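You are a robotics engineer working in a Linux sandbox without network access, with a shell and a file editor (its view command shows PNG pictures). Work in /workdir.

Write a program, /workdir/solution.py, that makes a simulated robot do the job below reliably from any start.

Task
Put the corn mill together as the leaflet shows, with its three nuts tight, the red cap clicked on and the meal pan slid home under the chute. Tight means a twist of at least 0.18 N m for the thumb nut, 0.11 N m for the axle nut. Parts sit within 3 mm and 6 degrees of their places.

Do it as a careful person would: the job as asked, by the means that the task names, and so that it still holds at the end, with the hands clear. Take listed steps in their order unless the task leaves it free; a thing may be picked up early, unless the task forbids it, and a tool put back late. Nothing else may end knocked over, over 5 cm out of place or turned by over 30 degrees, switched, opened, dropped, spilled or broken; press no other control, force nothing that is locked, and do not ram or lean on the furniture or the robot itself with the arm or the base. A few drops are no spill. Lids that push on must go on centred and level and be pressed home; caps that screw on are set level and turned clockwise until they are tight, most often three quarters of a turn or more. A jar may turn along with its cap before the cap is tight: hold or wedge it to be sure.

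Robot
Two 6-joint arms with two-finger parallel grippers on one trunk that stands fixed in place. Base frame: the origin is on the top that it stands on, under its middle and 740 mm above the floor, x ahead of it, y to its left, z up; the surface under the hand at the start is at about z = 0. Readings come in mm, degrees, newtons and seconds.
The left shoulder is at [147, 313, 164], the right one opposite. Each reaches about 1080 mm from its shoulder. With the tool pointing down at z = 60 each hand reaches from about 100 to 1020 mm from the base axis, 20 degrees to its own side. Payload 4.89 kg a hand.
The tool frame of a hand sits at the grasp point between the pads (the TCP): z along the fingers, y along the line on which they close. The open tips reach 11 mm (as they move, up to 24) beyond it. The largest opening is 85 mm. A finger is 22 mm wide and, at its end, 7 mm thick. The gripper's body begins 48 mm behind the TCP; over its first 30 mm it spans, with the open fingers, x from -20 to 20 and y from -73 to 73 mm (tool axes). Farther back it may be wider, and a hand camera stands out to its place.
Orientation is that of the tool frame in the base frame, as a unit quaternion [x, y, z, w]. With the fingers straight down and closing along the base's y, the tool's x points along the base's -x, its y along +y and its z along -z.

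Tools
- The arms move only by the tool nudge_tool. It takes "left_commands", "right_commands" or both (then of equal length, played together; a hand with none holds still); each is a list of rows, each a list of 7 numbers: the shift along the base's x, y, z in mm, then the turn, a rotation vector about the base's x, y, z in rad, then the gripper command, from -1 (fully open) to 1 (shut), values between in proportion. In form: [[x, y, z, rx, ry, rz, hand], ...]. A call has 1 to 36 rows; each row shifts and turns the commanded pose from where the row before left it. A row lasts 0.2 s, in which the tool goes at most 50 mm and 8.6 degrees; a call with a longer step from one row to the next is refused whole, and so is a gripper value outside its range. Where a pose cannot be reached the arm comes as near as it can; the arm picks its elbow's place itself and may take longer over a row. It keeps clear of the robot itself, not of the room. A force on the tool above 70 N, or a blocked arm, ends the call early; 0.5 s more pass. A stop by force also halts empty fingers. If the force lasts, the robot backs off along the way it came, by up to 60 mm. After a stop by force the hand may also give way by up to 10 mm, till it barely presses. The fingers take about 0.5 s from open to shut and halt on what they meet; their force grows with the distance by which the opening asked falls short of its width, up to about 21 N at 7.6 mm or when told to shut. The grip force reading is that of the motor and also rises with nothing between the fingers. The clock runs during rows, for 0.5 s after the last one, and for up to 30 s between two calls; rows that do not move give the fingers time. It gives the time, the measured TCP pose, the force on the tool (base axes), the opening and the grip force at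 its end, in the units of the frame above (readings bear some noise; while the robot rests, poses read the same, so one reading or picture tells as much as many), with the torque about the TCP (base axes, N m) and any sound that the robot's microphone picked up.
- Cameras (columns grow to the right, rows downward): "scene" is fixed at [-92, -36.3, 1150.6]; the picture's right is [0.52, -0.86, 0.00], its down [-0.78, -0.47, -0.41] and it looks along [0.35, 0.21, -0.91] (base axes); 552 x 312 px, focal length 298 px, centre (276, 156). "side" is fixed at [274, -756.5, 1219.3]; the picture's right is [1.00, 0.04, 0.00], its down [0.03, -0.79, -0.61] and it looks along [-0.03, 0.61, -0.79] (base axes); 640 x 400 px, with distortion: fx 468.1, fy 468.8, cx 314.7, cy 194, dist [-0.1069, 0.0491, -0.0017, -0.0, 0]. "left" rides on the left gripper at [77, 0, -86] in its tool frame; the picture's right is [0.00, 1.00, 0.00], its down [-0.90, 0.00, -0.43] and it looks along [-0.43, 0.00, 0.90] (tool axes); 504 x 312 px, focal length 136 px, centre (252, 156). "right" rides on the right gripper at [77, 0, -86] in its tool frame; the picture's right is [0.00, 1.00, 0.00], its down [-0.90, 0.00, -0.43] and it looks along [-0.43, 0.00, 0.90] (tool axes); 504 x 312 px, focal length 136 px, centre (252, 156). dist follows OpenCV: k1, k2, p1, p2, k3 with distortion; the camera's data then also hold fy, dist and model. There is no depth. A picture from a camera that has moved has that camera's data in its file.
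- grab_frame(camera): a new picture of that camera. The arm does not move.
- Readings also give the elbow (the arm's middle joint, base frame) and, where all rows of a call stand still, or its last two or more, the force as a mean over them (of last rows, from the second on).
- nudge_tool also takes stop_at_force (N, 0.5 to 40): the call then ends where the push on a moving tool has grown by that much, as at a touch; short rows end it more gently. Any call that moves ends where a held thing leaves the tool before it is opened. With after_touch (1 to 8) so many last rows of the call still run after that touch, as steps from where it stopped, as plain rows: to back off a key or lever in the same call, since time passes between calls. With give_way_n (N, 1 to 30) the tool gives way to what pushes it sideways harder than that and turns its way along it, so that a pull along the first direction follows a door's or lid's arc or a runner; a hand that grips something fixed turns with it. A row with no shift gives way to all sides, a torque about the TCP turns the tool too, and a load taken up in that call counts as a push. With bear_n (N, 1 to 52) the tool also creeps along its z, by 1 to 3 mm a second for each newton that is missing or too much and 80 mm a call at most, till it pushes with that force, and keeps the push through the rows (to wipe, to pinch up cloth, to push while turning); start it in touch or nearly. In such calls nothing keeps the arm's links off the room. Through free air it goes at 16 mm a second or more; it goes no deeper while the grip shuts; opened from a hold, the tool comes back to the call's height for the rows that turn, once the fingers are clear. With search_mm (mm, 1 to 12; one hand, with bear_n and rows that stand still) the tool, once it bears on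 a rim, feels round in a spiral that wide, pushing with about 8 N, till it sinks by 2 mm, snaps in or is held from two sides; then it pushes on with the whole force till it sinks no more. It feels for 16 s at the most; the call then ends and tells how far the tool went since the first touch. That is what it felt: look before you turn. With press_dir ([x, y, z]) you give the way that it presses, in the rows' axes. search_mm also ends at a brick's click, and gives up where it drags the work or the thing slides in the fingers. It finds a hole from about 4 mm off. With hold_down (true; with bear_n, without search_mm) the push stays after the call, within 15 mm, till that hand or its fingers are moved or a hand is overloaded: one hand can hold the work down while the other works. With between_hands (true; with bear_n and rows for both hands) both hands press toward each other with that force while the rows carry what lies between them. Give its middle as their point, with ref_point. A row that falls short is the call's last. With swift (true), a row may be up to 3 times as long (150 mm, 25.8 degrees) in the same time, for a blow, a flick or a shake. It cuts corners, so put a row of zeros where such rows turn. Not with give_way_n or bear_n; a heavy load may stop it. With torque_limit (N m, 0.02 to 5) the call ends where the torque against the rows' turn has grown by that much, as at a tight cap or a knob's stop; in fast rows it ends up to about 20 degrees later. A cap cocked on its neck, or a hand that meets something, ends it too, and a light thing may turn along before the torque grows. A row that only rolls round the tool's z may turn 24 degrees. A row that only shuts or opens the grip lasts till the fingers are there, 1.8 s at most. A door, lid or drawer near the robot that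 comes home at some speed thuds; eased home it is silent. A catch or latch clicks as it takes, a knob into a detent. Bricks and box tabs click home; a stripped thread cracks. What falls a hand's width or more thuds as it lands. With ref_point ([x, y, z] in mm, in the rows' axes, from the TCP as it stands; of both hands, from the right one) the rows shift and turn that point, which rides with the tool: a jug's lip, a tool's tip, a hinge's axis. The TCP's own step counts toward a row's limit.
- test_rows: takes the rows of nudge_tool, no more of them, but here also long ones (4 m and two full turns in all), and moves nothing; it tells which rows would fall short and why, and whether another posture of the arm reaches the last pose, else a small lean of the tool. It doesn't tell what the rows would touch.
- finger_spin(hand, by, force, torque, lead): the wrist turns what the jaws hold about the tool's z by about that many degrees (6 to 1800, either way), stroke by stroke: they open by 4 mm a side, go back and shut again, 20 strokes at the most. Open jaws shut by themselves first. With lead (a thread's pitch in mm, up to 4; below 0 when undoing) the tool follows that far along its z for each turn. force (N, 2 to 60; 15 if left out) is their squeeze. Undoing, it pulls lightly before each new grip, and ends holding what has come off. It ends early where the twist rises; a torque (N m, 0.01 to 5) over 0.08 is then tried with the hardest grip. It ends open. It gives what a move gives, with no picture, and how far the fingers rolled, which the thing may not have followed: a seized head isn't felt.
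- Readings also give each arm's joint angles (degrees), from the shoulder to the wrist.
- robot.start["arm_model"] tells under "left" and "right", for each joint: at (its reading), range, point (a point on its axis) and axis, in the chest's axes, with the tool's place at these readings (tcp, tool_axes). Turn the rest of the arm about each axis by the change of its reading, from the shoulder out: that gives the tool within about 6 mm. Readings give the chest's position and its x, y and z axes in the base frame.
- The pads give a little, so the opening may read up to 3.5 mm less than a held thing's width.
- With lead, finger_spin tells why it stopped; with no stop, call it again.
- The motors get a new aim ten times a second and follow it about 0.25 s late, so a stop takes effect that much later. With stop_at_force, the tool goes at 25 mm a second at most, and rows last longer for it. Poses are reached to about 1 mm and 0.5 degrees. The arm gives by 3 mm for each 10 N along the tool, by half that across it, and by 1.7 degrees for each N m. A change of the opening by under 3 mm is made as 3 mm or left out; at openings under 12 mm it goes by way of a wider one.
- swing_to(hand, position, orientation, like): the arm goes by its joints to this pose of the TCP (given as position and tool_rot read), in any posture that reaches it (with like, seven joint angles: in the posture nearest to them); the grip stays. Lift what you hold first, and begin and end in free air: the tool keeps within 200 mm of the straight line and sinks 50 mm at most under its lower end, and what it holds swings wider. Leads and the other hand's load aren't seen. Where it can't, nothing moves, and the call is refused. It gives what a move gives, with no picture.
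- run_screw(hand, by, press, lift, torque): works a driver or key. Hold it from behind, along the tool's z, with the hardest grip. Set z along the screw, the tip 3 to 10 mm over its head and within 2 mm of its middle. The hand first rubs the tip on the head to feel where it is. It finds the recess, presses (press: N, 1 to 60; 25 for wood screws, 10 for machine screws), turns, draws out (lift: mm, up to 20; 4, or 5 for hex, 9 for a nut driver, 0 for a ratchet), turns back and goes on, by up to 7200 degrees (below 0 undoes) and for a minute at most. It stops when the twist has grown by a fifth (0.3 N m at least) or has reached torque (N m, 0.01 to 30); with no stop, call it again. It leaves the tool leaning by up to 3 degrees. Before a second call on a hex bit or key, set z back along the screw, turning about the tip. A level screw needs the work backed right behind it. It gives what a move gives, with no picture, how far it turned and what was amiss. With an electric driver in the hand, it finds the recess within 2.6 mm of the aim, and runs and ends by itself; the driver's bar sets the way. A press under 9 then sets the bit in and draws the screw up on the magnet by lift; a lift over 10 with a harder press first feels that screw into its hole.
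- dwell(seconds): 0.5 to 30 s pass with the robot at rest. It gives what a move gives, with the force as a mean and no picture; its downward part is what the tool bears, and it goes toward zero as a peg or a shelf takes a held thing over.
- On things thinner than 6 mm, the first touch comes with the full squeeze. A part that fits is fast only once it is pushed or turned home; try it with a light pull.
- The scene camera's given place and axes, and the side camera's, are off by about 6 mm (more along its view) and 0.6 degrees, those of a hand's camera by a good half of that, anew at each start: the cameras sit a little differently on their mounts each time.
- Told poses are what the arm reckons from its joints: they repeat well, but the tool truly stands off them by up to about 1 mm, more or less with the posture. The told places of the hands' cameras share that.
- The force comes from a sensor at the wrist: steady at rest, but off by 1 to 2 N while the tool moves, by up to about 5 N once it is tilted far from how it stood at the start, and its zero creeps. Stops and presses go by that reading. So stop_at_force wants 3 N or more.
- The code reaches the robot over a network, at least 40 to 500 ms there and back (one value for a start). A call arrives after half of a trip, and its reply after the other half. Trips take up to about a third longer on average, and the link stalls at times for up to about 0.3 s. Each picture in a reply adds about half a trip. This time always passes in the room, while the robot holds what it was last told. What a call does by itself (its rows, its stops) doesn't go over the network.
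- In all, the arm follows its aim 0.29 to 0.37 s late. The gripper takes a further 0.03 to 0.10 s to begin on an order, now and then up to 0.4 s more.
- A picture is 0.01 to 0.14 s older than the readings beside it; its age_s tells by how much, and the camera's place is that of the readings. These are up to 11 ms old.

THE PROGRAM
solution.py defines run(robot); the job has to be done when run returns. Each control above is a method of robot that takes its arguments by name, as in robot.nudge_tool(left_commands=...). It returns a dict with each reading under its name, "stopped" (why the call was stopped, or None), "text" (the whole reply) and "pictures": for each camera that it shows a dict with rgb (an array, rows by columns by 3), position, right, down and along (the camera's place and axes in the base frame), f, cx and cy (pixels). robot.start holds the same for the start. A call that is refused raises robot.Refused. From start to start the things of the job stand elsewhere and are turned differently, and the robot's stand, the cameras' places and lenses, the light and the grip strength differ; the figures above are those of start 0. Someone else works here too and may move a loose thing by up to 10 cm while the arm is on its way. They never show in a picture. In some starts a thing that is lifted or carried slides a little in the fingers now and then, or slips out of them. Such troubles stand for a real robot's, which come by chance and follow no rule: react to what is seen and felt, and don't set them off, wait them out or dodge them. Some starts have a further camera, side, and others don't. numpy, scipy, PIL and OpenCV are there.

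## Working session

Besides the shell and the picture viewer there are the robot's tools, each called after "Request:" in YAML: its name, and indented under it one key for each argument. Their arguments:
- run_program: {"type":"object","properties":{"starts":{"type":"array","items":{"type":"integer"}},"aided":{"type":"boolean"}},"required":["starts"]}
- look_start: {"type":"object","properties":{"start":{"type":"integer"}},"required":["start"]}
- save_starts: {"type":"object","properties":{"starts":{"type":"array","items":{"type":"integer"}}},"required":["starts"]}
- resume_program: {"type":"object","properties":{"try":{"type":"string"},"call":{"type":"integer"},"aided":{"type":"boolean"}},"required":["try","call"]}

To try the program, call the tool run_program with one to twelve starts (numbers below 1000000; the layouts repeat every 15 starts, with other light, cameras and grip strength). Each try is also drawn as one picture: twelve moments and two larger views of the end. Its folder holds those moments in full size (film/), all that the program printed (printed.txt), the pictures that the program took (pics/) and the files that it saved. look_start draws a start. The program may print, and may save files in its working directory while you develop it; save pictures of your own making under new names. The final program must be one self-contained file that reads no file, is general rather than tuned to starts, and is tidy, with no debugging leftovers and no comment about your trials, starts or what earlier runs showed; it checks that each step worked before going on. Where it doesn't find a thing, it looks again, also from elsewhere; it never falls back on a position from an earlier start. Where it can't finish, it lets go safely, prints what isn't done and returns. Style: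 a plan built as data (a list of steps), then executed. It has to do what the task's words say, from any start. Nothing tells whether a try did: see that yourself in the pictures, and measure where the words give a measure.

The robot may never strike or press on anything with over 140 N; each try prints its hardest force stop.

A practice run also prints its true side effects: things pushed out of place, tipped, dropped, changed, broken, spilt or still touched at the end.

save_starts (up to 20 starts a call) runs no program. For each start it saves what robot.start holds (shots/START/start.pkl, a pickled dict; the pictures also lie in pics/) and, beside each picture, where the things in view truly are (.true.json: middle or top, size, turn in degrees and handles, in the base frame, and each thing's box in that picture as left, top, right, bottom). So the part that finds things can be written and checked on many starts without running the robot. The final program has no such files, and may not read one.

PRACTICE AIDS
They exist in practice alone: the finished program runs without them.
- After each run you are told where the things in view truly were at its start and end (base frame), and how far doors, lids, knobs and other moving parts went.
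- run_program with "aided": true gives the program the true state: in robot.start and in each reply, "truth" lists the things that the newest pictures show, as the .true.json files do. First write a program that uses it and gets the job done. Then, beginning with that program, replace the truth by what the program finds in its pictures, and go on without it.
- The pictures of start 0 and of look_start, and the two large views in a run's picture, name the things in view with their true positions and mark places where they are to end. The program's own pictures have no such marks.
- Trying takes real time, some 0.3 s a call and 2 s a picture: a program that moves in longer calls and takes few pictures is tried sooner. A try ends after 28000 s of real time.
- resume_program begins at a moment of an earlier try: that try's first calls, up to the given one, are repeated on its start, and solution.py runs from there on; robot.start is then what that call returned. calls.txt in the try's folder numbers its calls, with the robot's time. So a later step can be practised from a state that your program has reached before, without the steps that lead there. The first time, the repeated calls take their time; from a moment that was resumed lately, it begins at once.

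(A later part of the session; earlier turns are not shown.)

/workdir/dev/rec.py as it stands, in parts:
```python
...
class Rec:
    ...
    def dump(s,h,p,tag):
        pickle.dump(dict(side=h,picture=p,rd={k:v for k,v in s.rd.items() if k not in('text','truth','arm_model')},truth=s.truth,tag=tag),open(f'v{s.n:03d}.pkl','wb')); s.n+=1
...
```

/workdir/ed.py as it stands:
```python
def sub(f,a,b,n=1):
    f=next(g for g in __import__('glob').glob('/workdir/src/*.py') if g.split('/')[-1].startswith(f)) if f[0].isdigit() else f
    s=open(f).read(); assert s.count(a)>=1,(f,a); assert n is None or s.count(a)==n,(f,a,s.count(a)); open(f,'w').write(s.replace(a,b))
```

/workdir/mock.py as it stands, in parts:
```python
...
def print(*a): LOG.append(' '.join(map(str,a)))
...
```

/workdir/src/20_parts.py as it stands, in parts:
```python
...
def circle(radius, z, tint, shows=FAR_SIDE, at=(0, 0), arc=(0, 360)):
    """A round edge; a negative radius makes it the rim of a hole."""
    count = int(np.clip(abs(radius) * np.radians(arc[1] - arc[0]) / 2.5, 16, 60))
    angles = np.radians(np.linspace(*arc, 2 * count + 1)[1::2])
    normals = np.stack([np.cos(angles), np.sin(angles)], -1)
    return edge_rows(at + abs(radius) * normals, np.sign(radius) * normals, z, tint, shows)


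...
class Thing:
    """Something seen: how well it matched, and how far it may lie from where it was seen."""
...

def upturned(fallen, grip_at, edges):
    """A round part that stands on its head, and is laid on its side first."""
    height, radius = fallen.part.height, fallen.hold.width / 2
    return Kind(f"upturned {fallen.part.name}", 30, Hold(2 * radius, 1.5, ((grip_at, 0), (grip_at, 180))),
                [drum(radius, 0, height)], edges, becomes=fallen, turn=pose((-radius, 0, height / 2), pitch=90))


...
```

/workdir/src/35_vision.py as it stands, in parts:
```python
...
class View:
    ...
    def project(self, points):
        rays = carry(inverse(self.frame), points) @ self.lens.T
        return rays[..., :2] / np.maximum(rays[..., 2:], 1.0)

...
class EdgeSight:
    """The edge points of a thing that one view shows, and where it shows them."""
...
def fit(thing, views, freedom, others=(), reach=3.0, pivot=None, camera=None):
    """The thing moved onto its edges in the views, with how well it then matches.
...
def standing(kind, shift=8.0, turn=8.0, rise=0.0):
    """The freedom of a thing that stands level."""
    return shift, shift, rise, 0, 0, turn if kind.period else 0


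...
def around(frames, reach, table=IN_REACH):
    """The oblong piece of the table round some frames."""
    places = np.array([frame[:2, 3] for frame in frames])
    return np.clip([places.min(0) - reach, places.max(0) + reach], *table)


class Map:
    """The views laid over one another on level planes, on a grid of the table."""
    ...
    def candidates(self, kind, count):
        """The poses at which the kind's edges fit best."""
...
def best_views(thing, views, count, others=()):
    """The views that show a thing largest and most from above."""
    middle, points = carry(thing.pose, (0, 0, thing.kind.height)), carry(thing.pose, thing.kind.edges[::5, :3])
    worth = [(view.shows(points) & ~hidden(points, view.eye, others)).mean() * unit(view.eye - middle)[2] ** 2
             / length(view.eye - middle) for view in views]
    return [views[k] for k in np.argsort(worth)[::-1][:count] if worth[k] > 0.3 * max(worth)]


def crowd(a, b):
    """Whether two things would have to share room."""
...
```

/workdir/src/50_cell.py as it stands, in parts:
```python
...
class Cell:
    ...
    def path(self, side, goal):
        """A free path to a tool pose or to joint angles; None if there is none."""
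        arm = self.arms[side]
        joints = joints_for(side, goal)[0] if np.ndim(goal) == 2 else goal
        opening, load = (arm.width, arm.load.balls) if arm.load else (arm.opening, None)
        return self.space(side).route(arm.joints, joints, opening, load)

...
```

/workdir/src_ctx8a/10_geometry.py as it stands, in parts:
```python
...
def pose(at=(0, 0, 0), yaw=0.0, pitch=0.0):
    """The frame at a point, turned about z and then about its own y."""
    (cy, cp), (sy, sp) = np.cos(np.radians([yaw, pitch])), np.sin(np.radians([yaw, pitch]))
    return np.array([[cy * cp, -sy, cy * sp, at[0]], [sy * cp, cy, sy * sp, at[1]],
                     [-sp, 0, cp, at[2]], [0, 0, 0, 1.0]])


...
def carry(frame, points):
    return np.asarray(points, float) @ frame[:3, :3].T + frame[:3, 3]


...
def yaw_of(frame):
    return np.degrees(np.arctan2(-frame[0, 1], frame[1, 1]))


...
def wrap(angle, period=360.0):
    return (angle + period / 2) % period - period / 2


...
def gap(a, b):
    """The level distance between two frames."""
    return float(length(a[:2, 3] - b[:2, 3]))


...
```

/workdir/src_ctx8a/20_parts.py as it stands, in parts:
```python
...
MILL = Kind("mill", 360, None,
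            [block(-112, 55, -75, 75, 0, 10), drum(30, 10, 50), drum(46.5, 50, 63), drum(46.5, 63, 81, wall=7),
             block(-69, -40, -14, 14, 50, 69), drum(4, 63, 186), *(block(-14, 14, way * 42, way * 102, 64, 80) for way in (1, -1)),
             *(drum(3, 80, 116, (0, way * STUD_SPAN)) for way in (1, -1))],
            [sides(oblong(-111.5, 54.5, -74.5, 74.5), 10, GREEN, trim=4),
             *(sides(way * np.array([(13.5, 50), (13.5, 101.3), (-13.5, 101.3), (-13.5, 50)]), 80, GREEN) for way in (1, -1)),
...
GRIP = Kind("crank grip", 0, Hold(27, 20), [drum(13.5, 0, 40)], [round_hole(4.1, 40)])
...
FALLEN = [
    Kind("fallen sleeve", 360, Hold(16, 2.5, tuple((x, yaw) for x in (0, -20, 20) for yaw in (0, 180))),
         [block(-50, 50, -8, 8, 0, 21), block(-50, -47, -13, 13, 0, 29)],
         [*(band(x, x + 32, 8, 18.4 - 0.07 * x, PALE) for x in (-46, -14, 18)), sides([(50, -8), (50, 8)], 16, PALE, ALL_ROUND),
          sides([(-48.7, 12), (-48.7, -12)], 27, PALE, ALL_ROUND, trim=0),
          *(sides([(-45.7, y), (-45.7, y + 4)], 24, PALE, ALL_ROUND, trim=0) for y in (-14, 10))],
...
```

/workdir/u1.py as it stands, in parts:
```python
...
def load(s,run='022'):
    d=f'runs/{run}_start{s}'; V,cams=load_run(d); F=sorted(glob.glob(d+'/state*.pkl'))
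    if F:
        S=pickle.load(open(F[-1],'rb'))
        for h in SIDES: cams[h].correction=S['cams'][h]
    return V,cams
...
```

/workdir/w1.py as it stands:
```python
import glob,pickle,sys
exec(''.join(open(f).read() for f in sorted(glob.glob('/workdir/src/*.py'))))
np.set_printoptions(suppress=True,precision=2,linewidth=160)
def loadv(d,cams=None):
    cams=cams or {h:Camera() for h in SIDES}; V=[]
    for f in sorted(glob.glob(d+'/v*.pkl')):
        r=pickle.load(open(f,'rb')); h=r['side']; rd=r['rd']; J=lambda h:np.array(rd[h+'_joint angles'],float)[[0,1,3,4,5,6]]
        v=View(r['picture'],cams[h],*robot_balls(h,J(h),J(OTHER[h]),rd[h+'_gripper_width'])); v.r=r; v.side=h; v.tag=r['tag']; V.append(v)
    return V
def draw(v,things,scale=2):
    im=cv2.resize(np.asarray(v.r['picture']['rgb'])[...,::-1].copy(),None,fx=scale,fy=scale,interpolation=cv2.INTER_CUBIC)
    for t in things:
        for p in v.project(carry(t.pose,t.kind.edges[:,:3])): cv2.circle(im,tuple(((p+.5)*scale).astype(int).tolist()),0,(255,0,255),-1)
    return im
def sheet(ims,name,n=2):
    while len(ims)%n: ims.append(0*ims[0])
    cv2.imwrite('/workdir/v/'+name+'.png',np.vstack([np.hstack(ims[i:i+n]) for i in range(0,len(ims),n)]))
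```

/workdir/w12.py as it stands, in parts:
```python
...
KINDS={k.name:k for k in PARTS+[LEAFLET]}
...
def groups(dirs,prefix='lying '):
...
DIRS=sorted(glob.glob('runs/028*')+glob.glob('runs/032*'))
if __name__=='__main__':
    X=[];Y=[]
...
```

```bash
cd /workdir && cat > /tmp/e.py <<'EOF'
from ed import sub
sub('35','+ [[10], [-10]]','+ [[40], [-40]]')
sub('35','a little inside its edges','well inside its edges')
EOF
python /tmp/e.py; cat > w17.py <<'EOF'
exec(open('w12.py').read().split("if __name__")[0])
import os
def true_kind(t):
    part=KINDS[t['name']]
    if t['tilt']<20: return part
    return next((k for k in FALLEN if k.part is part and k.name.startswith('upturned' if t['tilt']>160 else 'fallen')),None)
def cached():
    f='/tmp/groups.pkl'
    if not os.path.exists(f):
        L=[]
        for d,name,t,A,B,known in groups(DIRS):
            for v in A+B: v.r={'picture':v.r['picture']}
            L.append((d,name,t,A,B,[(k.kind.name,k.pose,k.doubt) for k in known]))
        pickle.dump(L,open(f,'wb'))
    K=dict(KINDS,mill=MILL)
    return [(d,name,t,A,B,[Thing(K[n],p,doubt=q) for n,p,q in known]) for d,name,t,A,B,known in pickle.load(open(f,'rb'))]
def crop(v,things,at,half=22,s=4):
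    c=v.project(np.array(at,float)).round(); im=cv2.resize(cv2.getRectSubPix(np.asarray(v.r['picture']['rgb'])[...,::-1].copy(),(2*half+1,)*2,tuple(map(float,c))),None,fx=s,fy=s,interpolation=cv2.INTER_CUBIC)
    for t in things:
        e=EdgeSight(v,t).edges
        for p in v.project(carry(t.pose,e[:,:3])): cv2.circle(im,tuple(((p-c+half+.5)*s).astype(int).tolist()),0,(255,0,255),-1)
    return im
if __name__=='__main__':
    ims=[]
    for d,name,t,A,B,known in cached():
        if name not in sys.argv[1].split(',') or len(A)<2: continue
        K=true_kind(t); c=np.array(t['centre'],float); P=pose((*c[:2],0))
        if K is None: continue
        area=around([P],200,np.array([[-30,-600],[720,600]])); M=Map(A,2.,known,area); out=[]; best=None
        for kind in [K.part]+[k for k in FALLEN if k.part is K.part]:
            R=[]
            for g in M.candidates(kind,7):
                for yaw in (0,180)[:1+(kind.period==360)]:
                    s=fit(replace(g,pose=g.pose@pose(yaw=yaw)),best_views(g,A,4,known),standing(kind),known,reach=2)
                    if not any(crowd(s,o) for o in known): R.append((s,g.match))
            near=[r for r in R if gap(r[0].pose,P)<12]; far=[r for r in R if gap(r[0].pose,P)>=25]
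            txt=kind.name.split()[0][:4]+('*' if kind is K else ' ')
            if near:
                s,m=max(near,key=lambda r:r[0].match); txt+=f" {s.match:.2f}({m:.2f})"
                if kind is K:
                    best=s; txt+=f" e{gap(s.pose,P):.1f} y{wrap(yaw_of(s.pose)-t['yaw'],180):.0f}"
                    if kind.period==360: txt+=' flip %.2f'%max([r[0].match for r in near if r[0].pose[:,0]@s.pose[:,0]<0]+[0])
                    if B: txt+=' B'+' '.join('%.2f'%fit(s,[v],standing(kind),known).match for v in B)
            else: txt+=' none'
            if far: s,m=max(far,key=lambda r:r[0].match); txt+=f" ph {s.match:.2f}({m:.2f})"
            out.append(txt)
        print(d[-3:],len(A),' | '.join(out),flush=True)
        ims+=[crop(v,[best] if best else [],c) for v in ((A+B)*3)[:6]]
    sheet(ims,'w17',12 if len(ims)>60 else 6)
EOF
time python w17.py "crank grip"
```

```text
t73 2 cran  none ph 0.55(0.55) | fall* 0.59(0.43) e0.6 y88 ph 0.25(0.06)
t74 3 cran  none ph 0.30(0.43) | fall* 0.56(0.39) e0.6 y85 ph 0.16(0.11)
t76 3 cran  none ph 0.37(0.98) | fall* 0.71(0.47) e0.5 y87 ph 0.19(0.07)
t78 3 cran  none ph 0.28(0.47) | fall* 0.41(0.35) e1.1 y-75 ph 0.09(0.08)
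t80 3 cran  none ph 0.26(0.41) | fall* 0.61(0.42) e0.6 y89 ph 0.18(0.06)
t83 4 cran  none ph 0.31(0.84) | fall* 0.67(0.53) e0.4 y84 ph 0.16(0.12)
t86 3 cran  none ph 0.21(0.41) | fall* 0.39(0.33) e0.6 y86 ph 0.24(0.08)
135 4 cran  none ph 0.29(0.38) | fall* 0.43(0.41) e0.7 y-87 B0.48 0.50 ph 0.09(0.08)
139 4 cran  none ph 0.23(0.49) | fall* 0.68(0.40) e1.2 y-88 B0.72 0.77 ph 0.21(0.07)
t73 4 cran  none ph 0.24(0.27) | fall* 0.55(0.42) e0.9 y-86 B0.51 0.51 ph 0.08(0.09)
t74 4 cran  none ph 0.20(0.43) | fall* 0.68(0.52) e1.1 y-88 B0.65 ph 0.13(0.09)
t78 4 cran  none ph 0.24(0.27) | fall* 0.38(0.31) e2.0 y85 B0.43 0.45 ph 0.12(0.06)
t80 4 cran  none ph 0.21(0.37) | fall* 0.53(0.43) e1.9 y85 B0.42 0.73 ph 0.18(0.08)
real	0m46.717s
user	0m41.103s
sys	0m6.105s
```

View /workdir/v/w17.png

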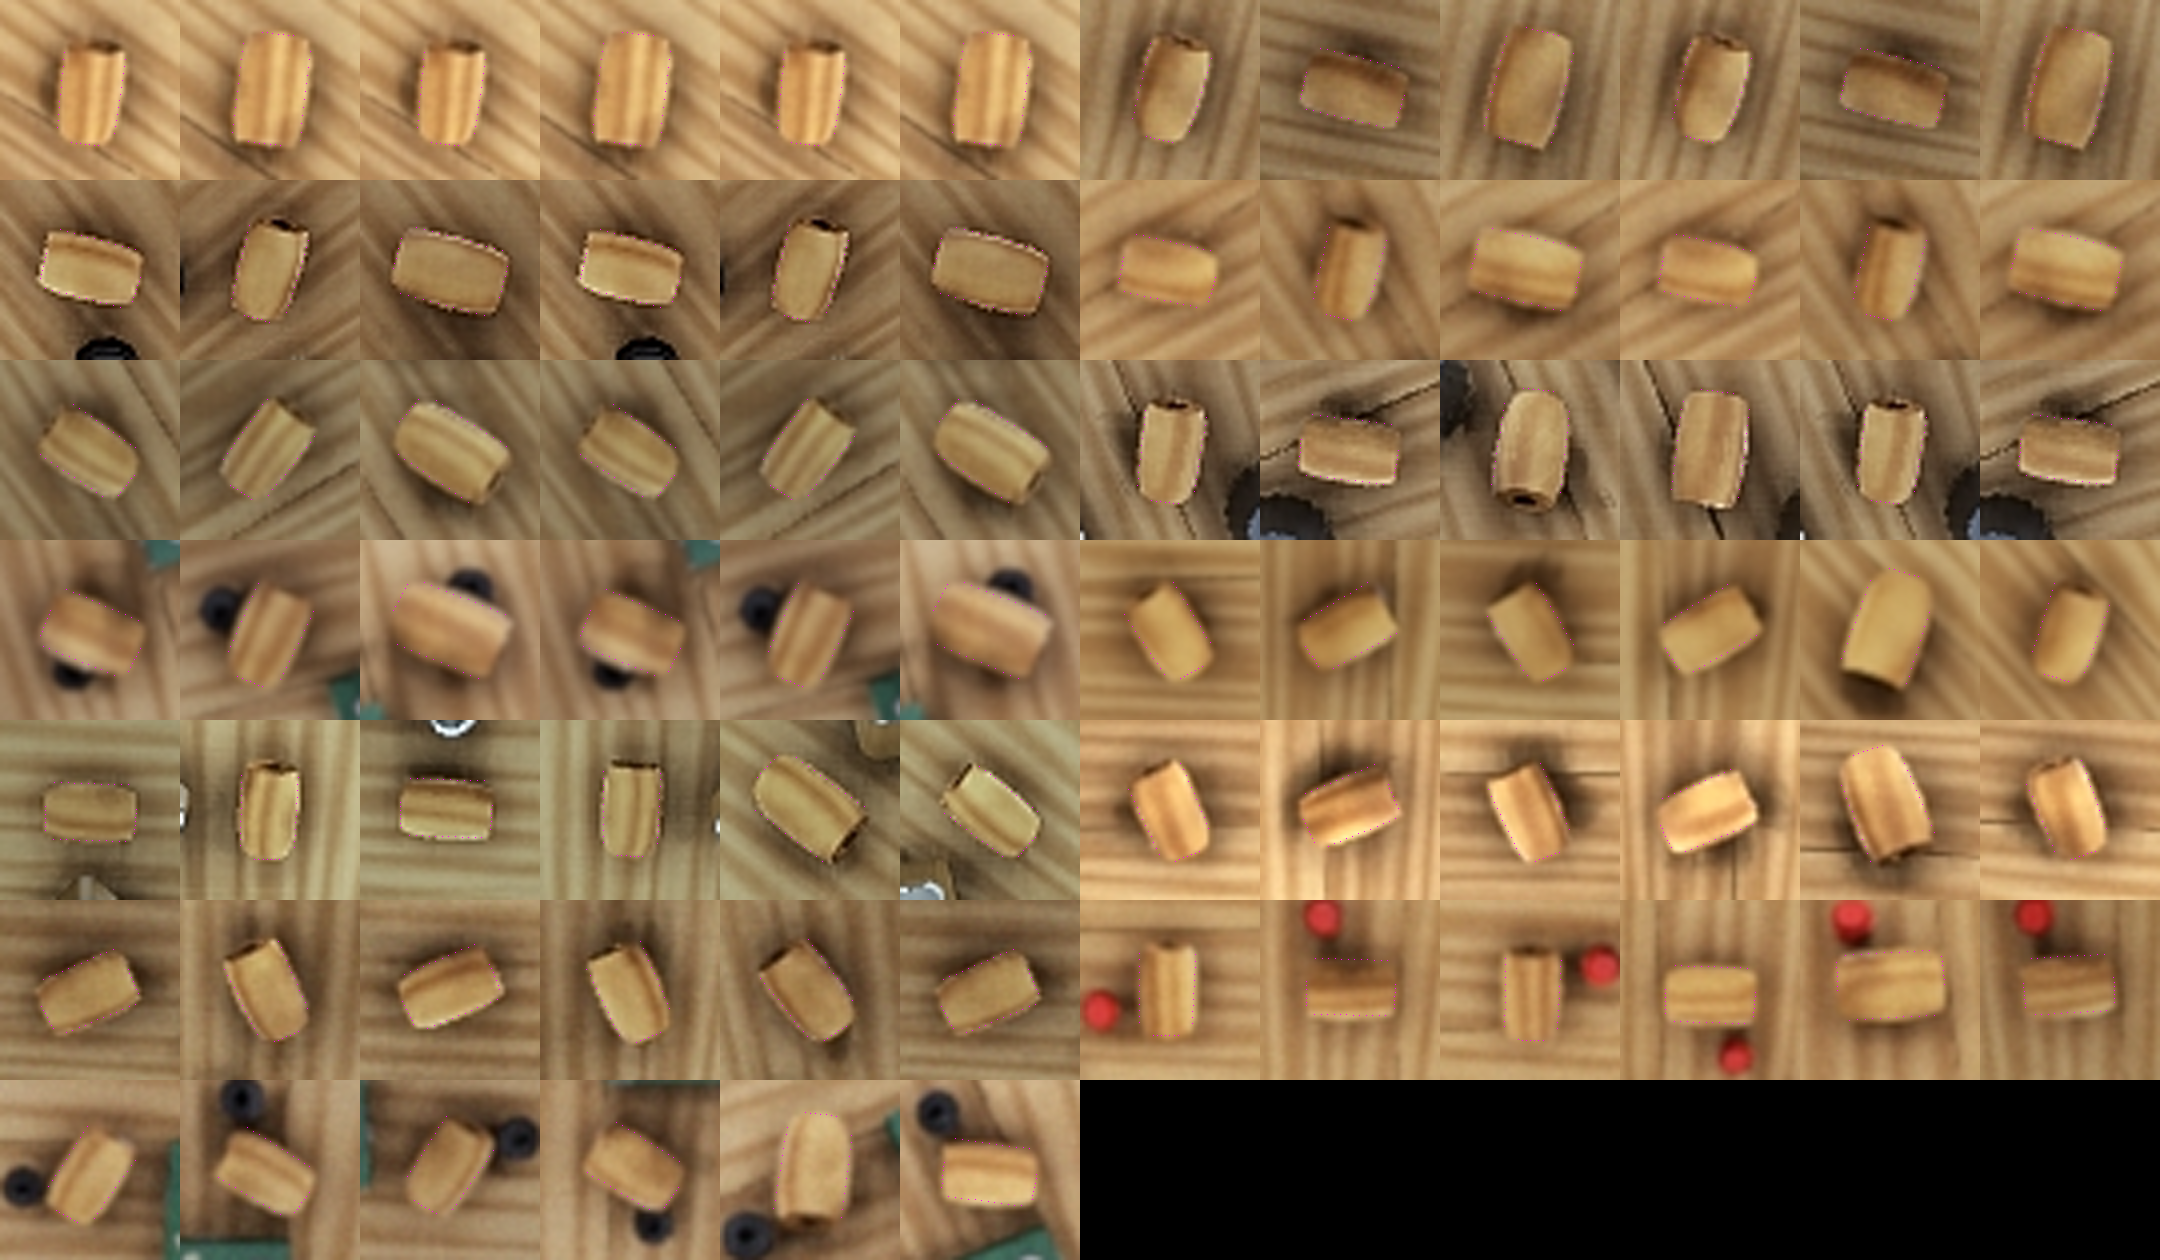

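```bash
cd /workdir && cat > w18.py <<'EOF'
exec(open('w17.py').read().split("if __name__=='__main__':\n    ims")[0])
ims=[]
for d,name,t,A,B,known in cached():
    if len(A)<2: continue
    c=np.array(t['centre'],float); P=pose((*c[:2],0))
    if name!='crank grip': continue
    area=around([P],200,np.array([[-30,-600],[720,600]])); M=Map(A,2.,known,area)
    R=[(fit(g,best_views(g,A,4,known),standing(GRIP),known,reach=2),g.match) for g in M.candidates(GRIP,7)]
    R=[r for r in R if not any(crowd(r[0],o) for o in known)]
    s,m=max(R,key=lambda r:r[0].match)
    if s.match>.25:
        print(d[-3:],s.pose[:2,3],s.match,m,len(best_views(s,A,4,known))); ims+=[crop(v,[s],s.pose[:3,3]+[0,0,40]) for v in (best_views(s,A,4,known)*4)[:4]]
sheet(ims,'w18',8)
EOF
python w18.py
```

```text
t73 [ 509.79 -155.14] 0.548630787146362 0.5521009564399719 1
t74 [ 472.26 -358.62] 0.29620362918451704 0.4330570697784424 2
t76 [449.35 -55.93] 0.37193525039657704 0.9808244109153748 2
t78 [ 391.15 -428.2 ] 0.2810221819564927 0.46773943305015564 1
t80 [ 159.8  -121.88] 0.255071876858236 0.4116523563861847 2
t83 [555.46 212.29] 0.30511692988242295 0.8439903855323792 2
135 [499.8   65.43] 0.2937835204692122 0.3842138946056366 2
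```

View /workdir/v/w18.png

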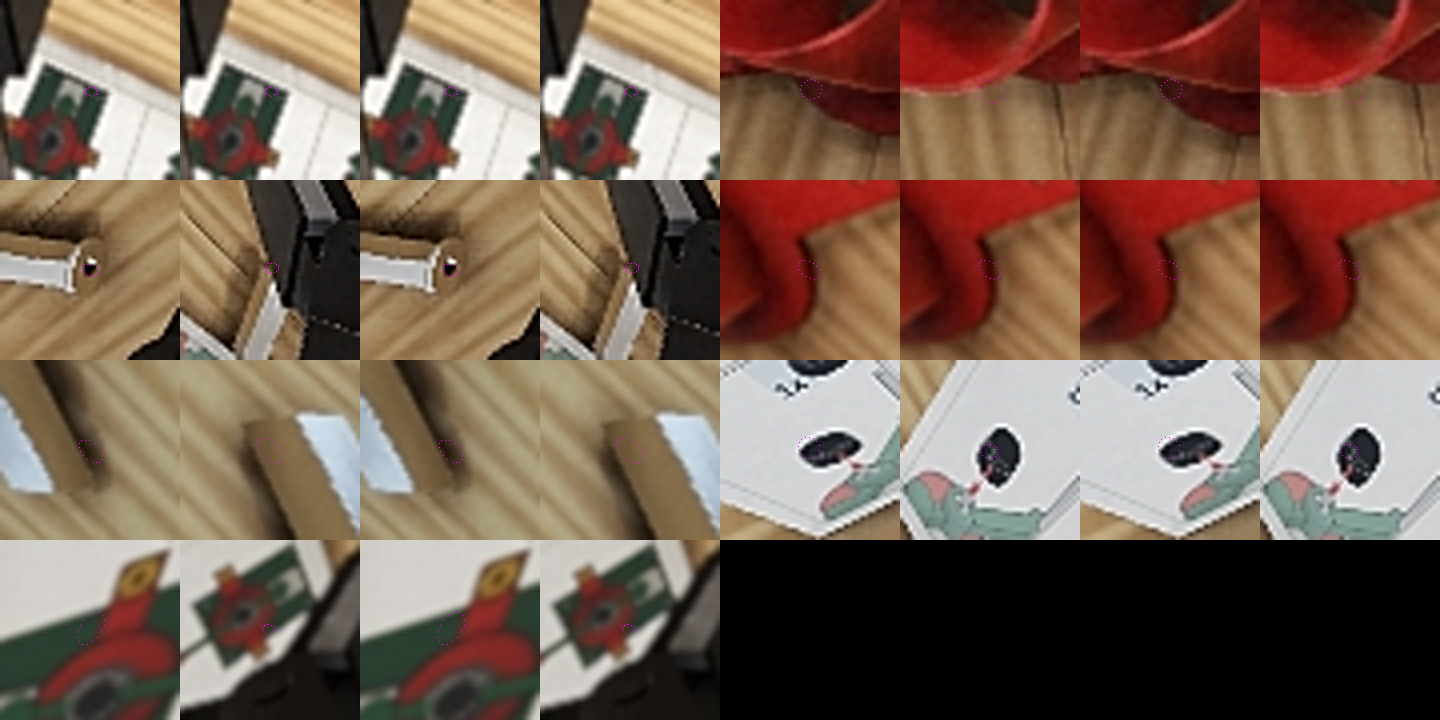

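```bash
cd /workdir && python w17.py "feed worm,grip cap"
```

```text
t73 3 feed* none ph 0.14(0.24) | fall  0.17(0.26) ph 0.28(0.40)
t74 5 feed  0.15(0.15) ph 0.17(0.14) | fall* 0.42(0.58) e1.9 y85 ph 0.32(0.54)
t74 3 grip  0.62(0.68) ph 0.08(0.03) | fall* 0.74(0.62) e1.2 y89 flip 0.73 ph 0.01(0.04) | uptu  0.13(0.14) ph 0.13(0.06)
t85 3 grip  0.53(0.69) ph 0.18(0.35) | fall* 0.59(0.74) e0.8 y77 flip 0.59 ph 0.22(0.12) | uptu  0.24(0.29) ph 0.16(0.18)
t86 2 grip  0.50(0.61) ph 0.36(0.37) | fall  0.60(0.57) ph 0.28(0.26) | uptu* 0.63(0.70) e1.7 y-84 ph 0.17(0.24)
135 4 grip  0.57(0.63) ph 0.07(0.33) | fall* 0.65(0.64) e2.9 y-83 flip 0.65 B0.00 0.00 ph 0.12(0.37) | uptu  0.19(0.29) ph 0.15(0.08)
135 4 feed  0.23(0.10) ph 0.17(0.12) | fall* 0.31(0.56) e1.4 y-83 B0.32 0.47 ph 0.06(0.05)
139 4 grip  0.46(0.65) ph 0.29(0.71) | fall  0.58(0.58) ph 0.28(0.72) | uptu* 0.68(0.79) e0.8 y21 B0.65 0.83 ph 0.23(0.49)
139 4 feed  0.21(0.16) ph 0.17(0.12) | fall* 0.44(0.59) e2.3 y-88 B0.40 0.61 ph 0.28(0.41)
t73 4 grip  0.55(0.64) ph 0.19(0.23) | fall* 0.70(0.65) e2.3 y77 flip 0.70 B0.63 0.76 ph 0.16(0.32) | uptu  0.19(0.22) ph 0.17(0.22)
t74 4 grip  0.47(0.66) ph 0.01(0.03) | fall  0.54(0.59) ph 0.01(0.03) | uptu* 0.65(0.78) e0.5 y89 B0.65 0.72 ph 0.10(0.06)
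t74 4 feed  0.30(0.16) ph 0.17(0.20) | fall* 0.46(0.55) e2.7 y90 B0.41 0.54 ph 0.26(0.22)
t78 4 feed  none ph 0.20(0.10) | fall* 0.30(0.55) e1.6 y87 B0.38 0.48 ph 0.22(0.23)
t80 4 grip  0.56(0.65) ph 0.07(0.03) | fall* 0.63(0.62) e0.2 y37 flip 0.63 B0.64 0.94 ph 0.16(0.03) | uptu  0.20(0.26) ph 0.17(0.06)
```

View /workdir/v/w17.png

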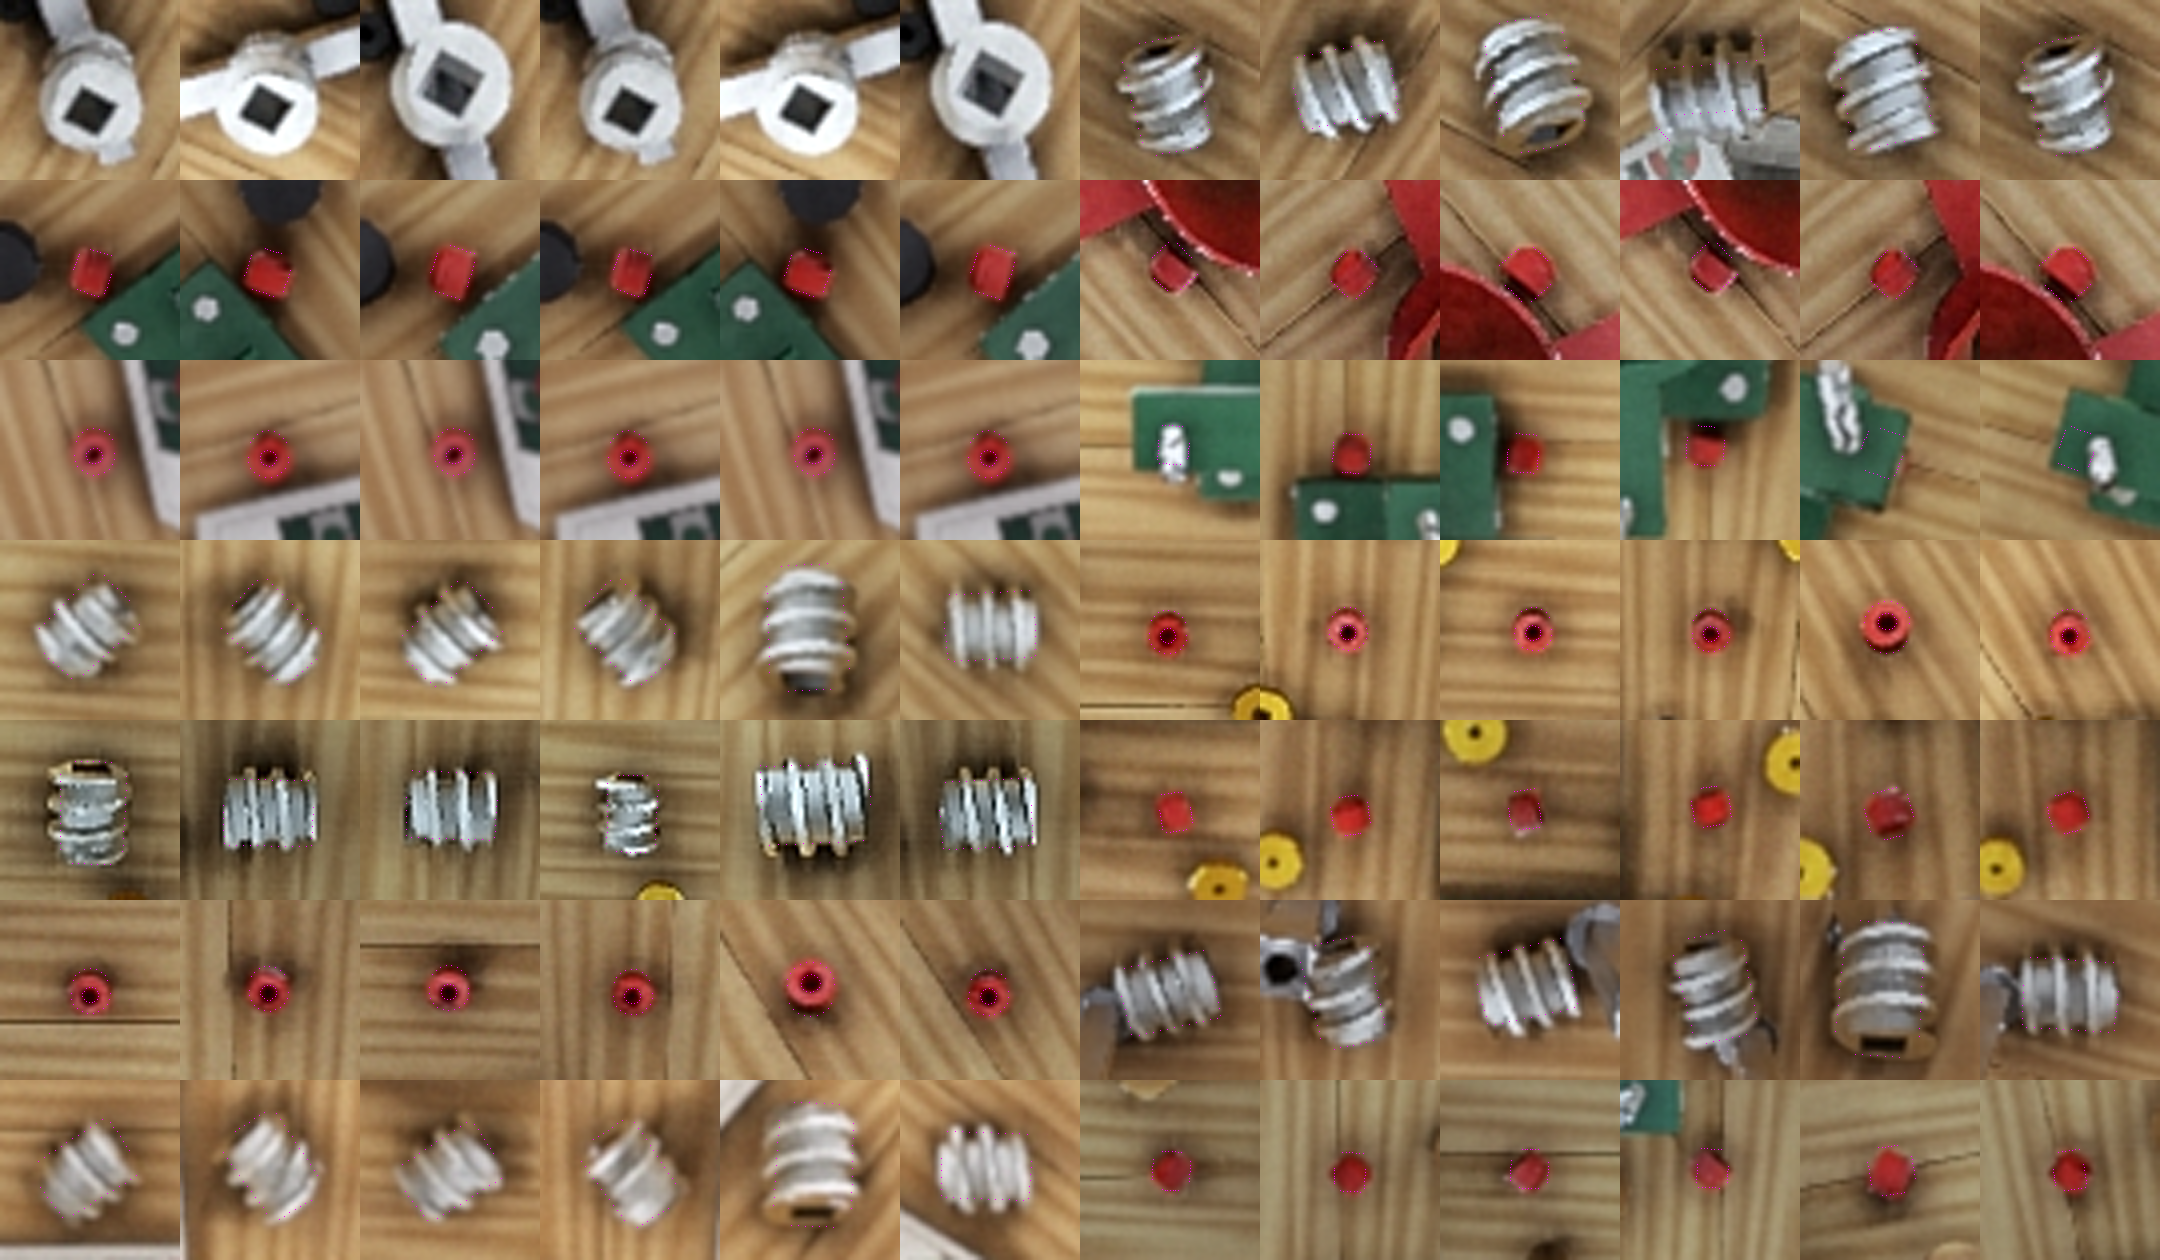

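```bash
cd /workdir && python w17.py "thumb nut"
```

```text
t74 3 thum  0.33(0.35) ph 0.12(0.06) | fall* 0.57(0.52) e1.5 y-83 flip 0.31 ph 0.15(0.06) | uptu  0.24(0.30) ph 0.10(0.09)
t76 3 thum  0.62(0.77) ph 0.19(0.05) | fall  0.26(0.36) ph 0.08(0.07) | uptu* 0.73(0.81) e0.6 y-57 ph 0.11(0.06)
t78 3 thum  0.61(0.64) ph 0.10(0.05) | fall  0.38(0.33) ph 0.18(0.06) | uptu* 0.75(0.68) e1.9 y-35 ph 0.22(0.07)
t83 3 thum  0.65(0.79) ph 0.30(0.04) | fall  0.33(0.36) ph 0.10(0.06) | uptu* 0.77(0.81) e0.5 y39 ph 0.25(0.08)
t83 2 thum  0.71(0.77) ph 0.13(0.05) | fall  0.28(0.38) ph 0.18(0.07) | uptu* 0.84(0.79) e0.2 y39 ph 0.14(0.06)
t85 4 thum  0.67(0.78) ph 0.13(0.05) | fall  0.49(0.38) ph 0.09(0.05) | uptu* 0.72(0.82) e0.2 y-56 ph 0.10(0.08)
t85 2 thum  0.78(0.76) ph 0.12(0.06) | fall  0.47(0.36) ph 0.06(0.05) | uptu* 0.76(0.79) e2.3 y-56 ph 0.12(0.05)
t86 4 thum  0.75(0.78) ph 0.10(0.04) | fall  0.49(0.35) ph 0.12(0.05) | uptu* 0.78(0.79) e0.2 y39 ph 0.16(0.04)
135 4 thum  0.59(0.62) ph 0.07(0.05) | fall  0.39(0.29) ph 0.21(0.05) | uptu* 0.75(0.66) e1.8 y31 B0.73 ph 0.11(0.07)
139 4 thum  0.62(0.70) ph 0.17(0.05) | fall  0.32(0.34) ph 0.16(0.05) | uptu* 0.74(0.71) e0.9 y-36 B0.80 ph 0.17(0.06)
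t74 4 thum  0.54(0.66) ph 0.13(0.09) | fall  0.36(0.29) ph 0.08(0.21) | uptu* 0.71(0.71) e0.5 y35 B0.85 0.65 ph 0.14(0.10)
t78 4 thum  0.65(0.70) ph 0.18(0.06) | fall  0.47(0.32) ph 0.14(0.06) | uptu* 0.70(0.74) e0.6 y-16 B0.70 0.73 ph 0.14(0.09)
t80 4 thum  0.68(0.66) ph 0.06(0.03) | fall  0.48(0.33) ph 0.13(0.04) | uptu* 0.72(0.68) e1.6 y78 B0.74 0.85 ph 0.07(0.04)
```

View /workdir/v/w17.png

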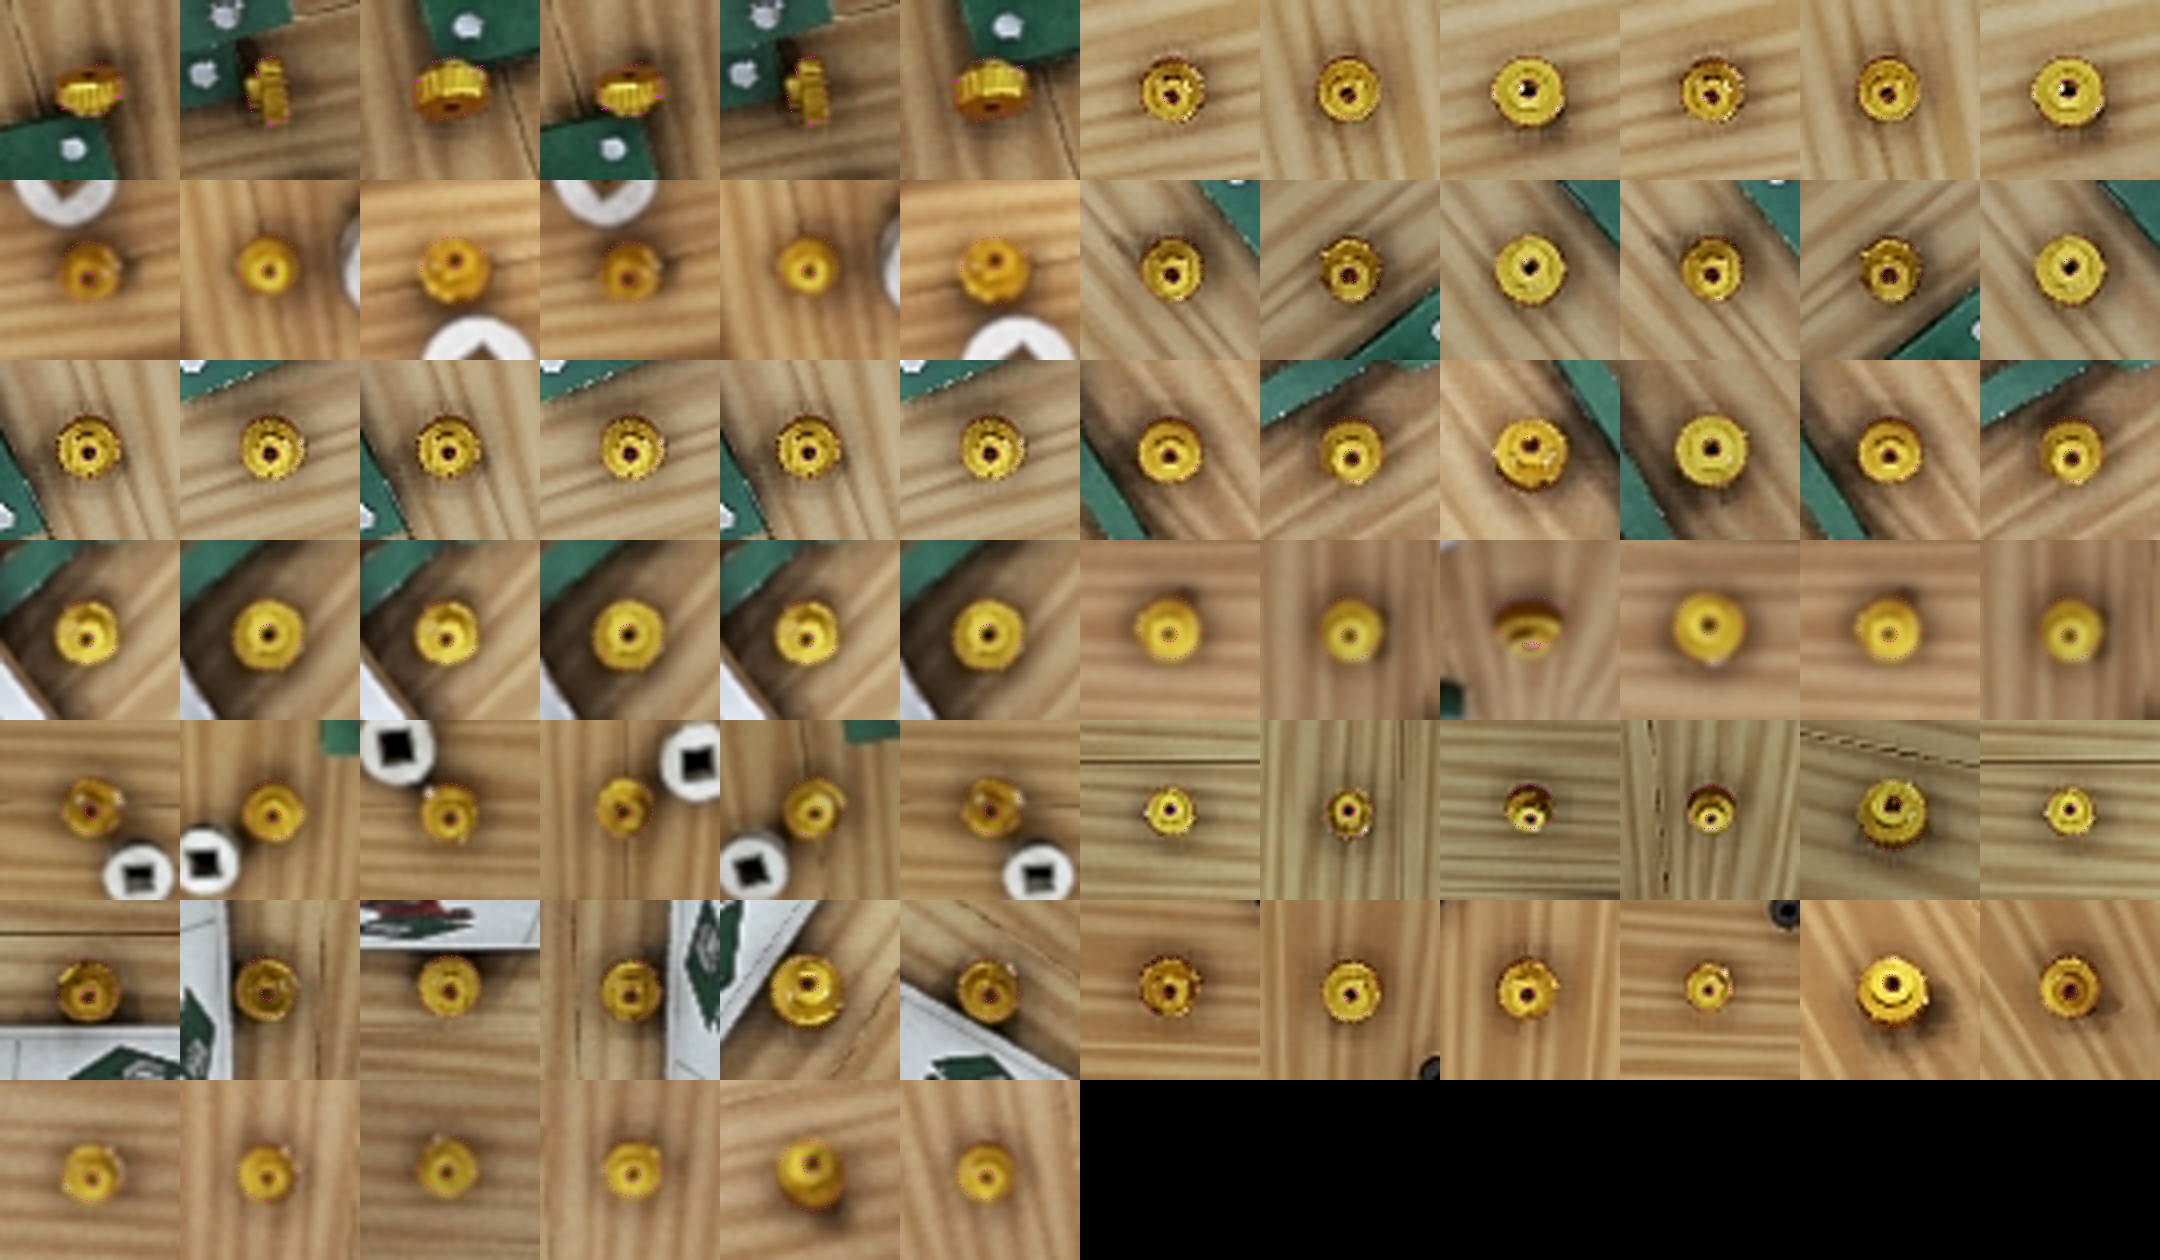

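```bash
cd /workdir && sed -n 1,22p src/30_arm.py; sed -n 105,232p src/30_arm.py
```

```text
# ---------------------------------------------------------------- the robot's shape

SIDES = {"left": 1, "right": -1}
OTHER = {"left": "right", "right": "left"}
JOINT_LOW = np.array([-165, -90, 8, -60, 12, -170])
JOINT_HIGH = np.array([165, 105, 160, 268, 165, 170])
UPPER_ARM, FOREARM, ARM_OFFSET, WRIST_LINK, TOOL_LENGTH = 425, 392, 134, 100, 242
FULL_OPENING, PAD_HALF_WIDTH = 85.0, 11.0
CAMERA_AT = np.array([77.0, 0, -86])
STAND = [drum(55, 0, 45), block(-115, 55, -22, 22, 45, 105)]
BASES = [drum(68, 0, 70, (60, y), top=80) for y in (420, -420)]
POLE = np.array([-15.0, 0, 100]), np.array([-220.0, 0, 800])
LINK_MARGIN, HAND_MARGIN, STAND_MARGIN, SHOULDER_PADDING = 25.0, 20.0, 10.0, 8.0


def tip_reach(opening):
    """How far the finger tips lie beyond the TCP."""
    return np.sqrt(57.5 ** 2 - (opening / 2 - 5.5) ** 2) - 33


        rows.append(np.concatenate([centres, np.full_like(centres[..., :1], radius)], -1))
    return np.concatenate(rows, 1)


def balls_at(tools, balls):
    """Balls given in the tool frame, for each tool pose."""
    centres = np.einsum("nij,kj->nki", tools[:, :3, :3], balls[:, :3]) + tools[:, None, :3, 3]
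    return np.concatenate([centres, np.broadcast_to(balls[:, 3:], centres[..., :1].shape)], -1)


def whole_arm(side, joints):
    """One posture of an arm with its hand, as capsules."""
    bones = skeleton(side, joints)
    hand = [((0, -40, -60), (0, 40, -60), 40), ((0, -45, -10), (0, 45, -10), 30), ((-30, 0, -100), (80, 0, -95), 28)]
    hand = [(carry(bones["tool"][0], a), carry(bones["tool"][0], b), radius) for a, b, radius in hand]
    inner, outer = limbs(bones)
    return [(a[0], b[0], radius) for a, b, radius in inner + outer] + hand


# ---------------------------------------------------------------- keeping clear

ROOM = np.array([[-420, -860], [790, 860]])
JOINT_COST = np.array([1, 1, 1, 0.5, 0.5, 0.3])
TRAVEL_HEIGHT = 150.0


@dataclass
class Space:
    """What one arm has to keep clear of: the table, the things on it and the robot itself."""
    side: str
    things: list
    other_joints: np.ndarray

    def clearance(self, joints, opening, load=None):
        """The room to spare for each posture, negative where it collides; load is balls in the tool frame."""
        spare = np.full(len(joints), -np.inf)
        valid = np.isfinite(joints).all(1)
        if not valid.any():
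            return spare
        bones = skeleton(self.side, joints[valid])
        inner, outer = limbs(bones)
        gripper = hand_balls(opening)
        own = gripper if load is None else np.vstack([gripper, load])
        hand = balls_at(bones["tool"], own)
        front = np.concatenate([hand, balls_along(outer[2:])], 1)
        shoulder = balls_along(inner[1:])
        balls = np.concatenate([front, balls_along(outer[:2]), shoulder], 1)
        centres, radii = balls[..., :3], balls[..., 3]
        order = np.arange(balls.shape[1])
        is_hand, is_shoulder = order < len(own), order >= balls.shape[1] - shoulder.shape[1]
        kept = radii + np.select([order < len(gripper), is_hand], [HAND_MARGIN, 0], LINK_MARGIN)
        body = [off_segment(group[..., :3], a[:, None], b[:, None]) - kept[:, :group.shape[1]] - radius
                for group, capsules in ((front, inner), (hand, outer[:2])) for a, b, radius in capsules]
        body += [off_segment(centres, a, b) - kept - radius
                 for a, b, radius in whole_arm(OTHER[self.side], self.other_joints) + [(*POLE, 25)]]
        body += [depth_off(STAND, centres) - radii - STAND_MARGIN, depth_off(BASES, front[..., :3]) - kept[:, :front.shape[1]]]
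        least = np.min([room.min(1) for room in body], 0)
        least = np.where(least < 0, least, 2 * least + 4)
        walls = np.minimum(centres[..., :2] - ROOM[0], ROOM[1] - centres[..., :2]).min(-1) - radii
        least = np.minimum(least, np.minimum(walls.min(1), (centres[..., 2] - radii)[:, PAD_BALLS:].min(1) - 4))
        kept = radii + np.select([is_hand, is_shoulder], [0, -SHOULDER_PADDING], 8)
        for thing in self.things:
            local = carry(inverse(thing.pose), centres)
            near = length(local) < thing.kind.extent + radii + 60
            room = np.full(radii.shape, 50.0)
            room[near] = depth_off(thing.kind.solids, local[near]) - kept[near] - thing.doubt
            least = np.minimum(least, np.where(is_shoulder & (room > 0), 50, room).min(1))
        spare[valid] = least
        return spare

    def room_at(self, tools, opening, load=None):
        return self.clearance(joints_for(self.side, tools), opening, load)

    def sweep(self, start, goal):
        """Joint angles from start to goal, in steps that a row can make."""
        tools = skeleton(self.side, np.linspace(start, goal, 25))["tool"]
        shift = length(np.diff(tools[:, :3, 3], axis=0)).max() / 42
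        turn = max(np.degrees(length(turn_between(a, b))) for a, b in zip(tools, tools[1:])) / 7.5
        return np.linspace(start, goal, int(24 * max(shift, turn)) + 2)

    def route(self, start, goal, opening, load=None, berth=20.0):
        """Tool poses of a free path between two postures, by way of others if need be; None if there is none."""
        if length(goal - start) < 1:
            return []
        ends = self.clearance(np.array([start, goal]), opening, load)
        if ends[1] < -3:
            return None
        floor = min(skeleton(self.side, [start, goal])["tool"][:, 2, 3].min(), TRAVEL_HEIGHT) - 5
        known = {}

        def leg(i, j):
            if (i, j) not in known:
                steps = self.sweep(stops[i], stops[j])
                fine = np.linspace(stops[i], stops[j], 2 * len(steps) - 1)
                tools = skeleton(self.side, fine)["tool"]
                away = length(tools[:, None, :3, 3] - end_points)
                wanted = np.minimum(ends - 2 + berth / 130 * away, berth).min(1)
                free = tools[:, 2, 3].min() > floor and (self.clearance(fine, opening, load) > wanted).all()
                known[i, j] = steps[1:] if free else None
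            return known[i, j]

        end_tools = skeleton(self.side, [start, goal])["tool"]
        end_points = end_tools[:, :3, 3]
        stops = [start, goal]
        for end, tool in zip((start, goal), end_tools):
            for rise in (40, 100, 180):
                stops += [joints_for(self.side, raised(tool, rise))[0], joints_for(self.side, tool @ pose((0, 0, -rise)))[0]]
            for (out, z), share in itertools.product(((280, 380), (400, 200), (400, 330), (560, 330)), (0, 0.5)):
                stop = posture(self.side, 0, out, z)
                stop[[0, 5]] = (end + share * (start + goal - 2 * end))[[0, 5]]
                stops.append(stop)
        usable = 2 + np.flatnonzero(self.clearance(np.array(stops[2:]), opening, load) > 5)
        chains = [(0, *via, 1) for count in range(3) for via in itertools.permutations(usable, count)]
        chains.sort(key=lambda chain: sum(length((stops[i] - stops[j]) * JOINT_COST) + 5 for i, j in zip(chain, chain[1:])))
        for chain in chains:
            pairs = list(zip(chain, chain[1:]))
            if all(leg(*pair) is not None for pair in pairs[:1] + pairs[:0:-1]):
                return skeleton(self.side, np.vstack([leg(*pair) for pair in pairs]))["tool"]
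        return self.route(start, goal, opening, load, 5.0) if berth > 5 else None


def posture(side, heading, out, z):
    """The joint angles with the tool down, that far out along a heading (positive outward) and that high."""
    sign = SIDES[side]
    joints = joints_for(side, pose((60 + out, (420 - ARM_OFFSET) * sign, z), 0, 180))[0]
    joints[0] = -heading
    return joints
```

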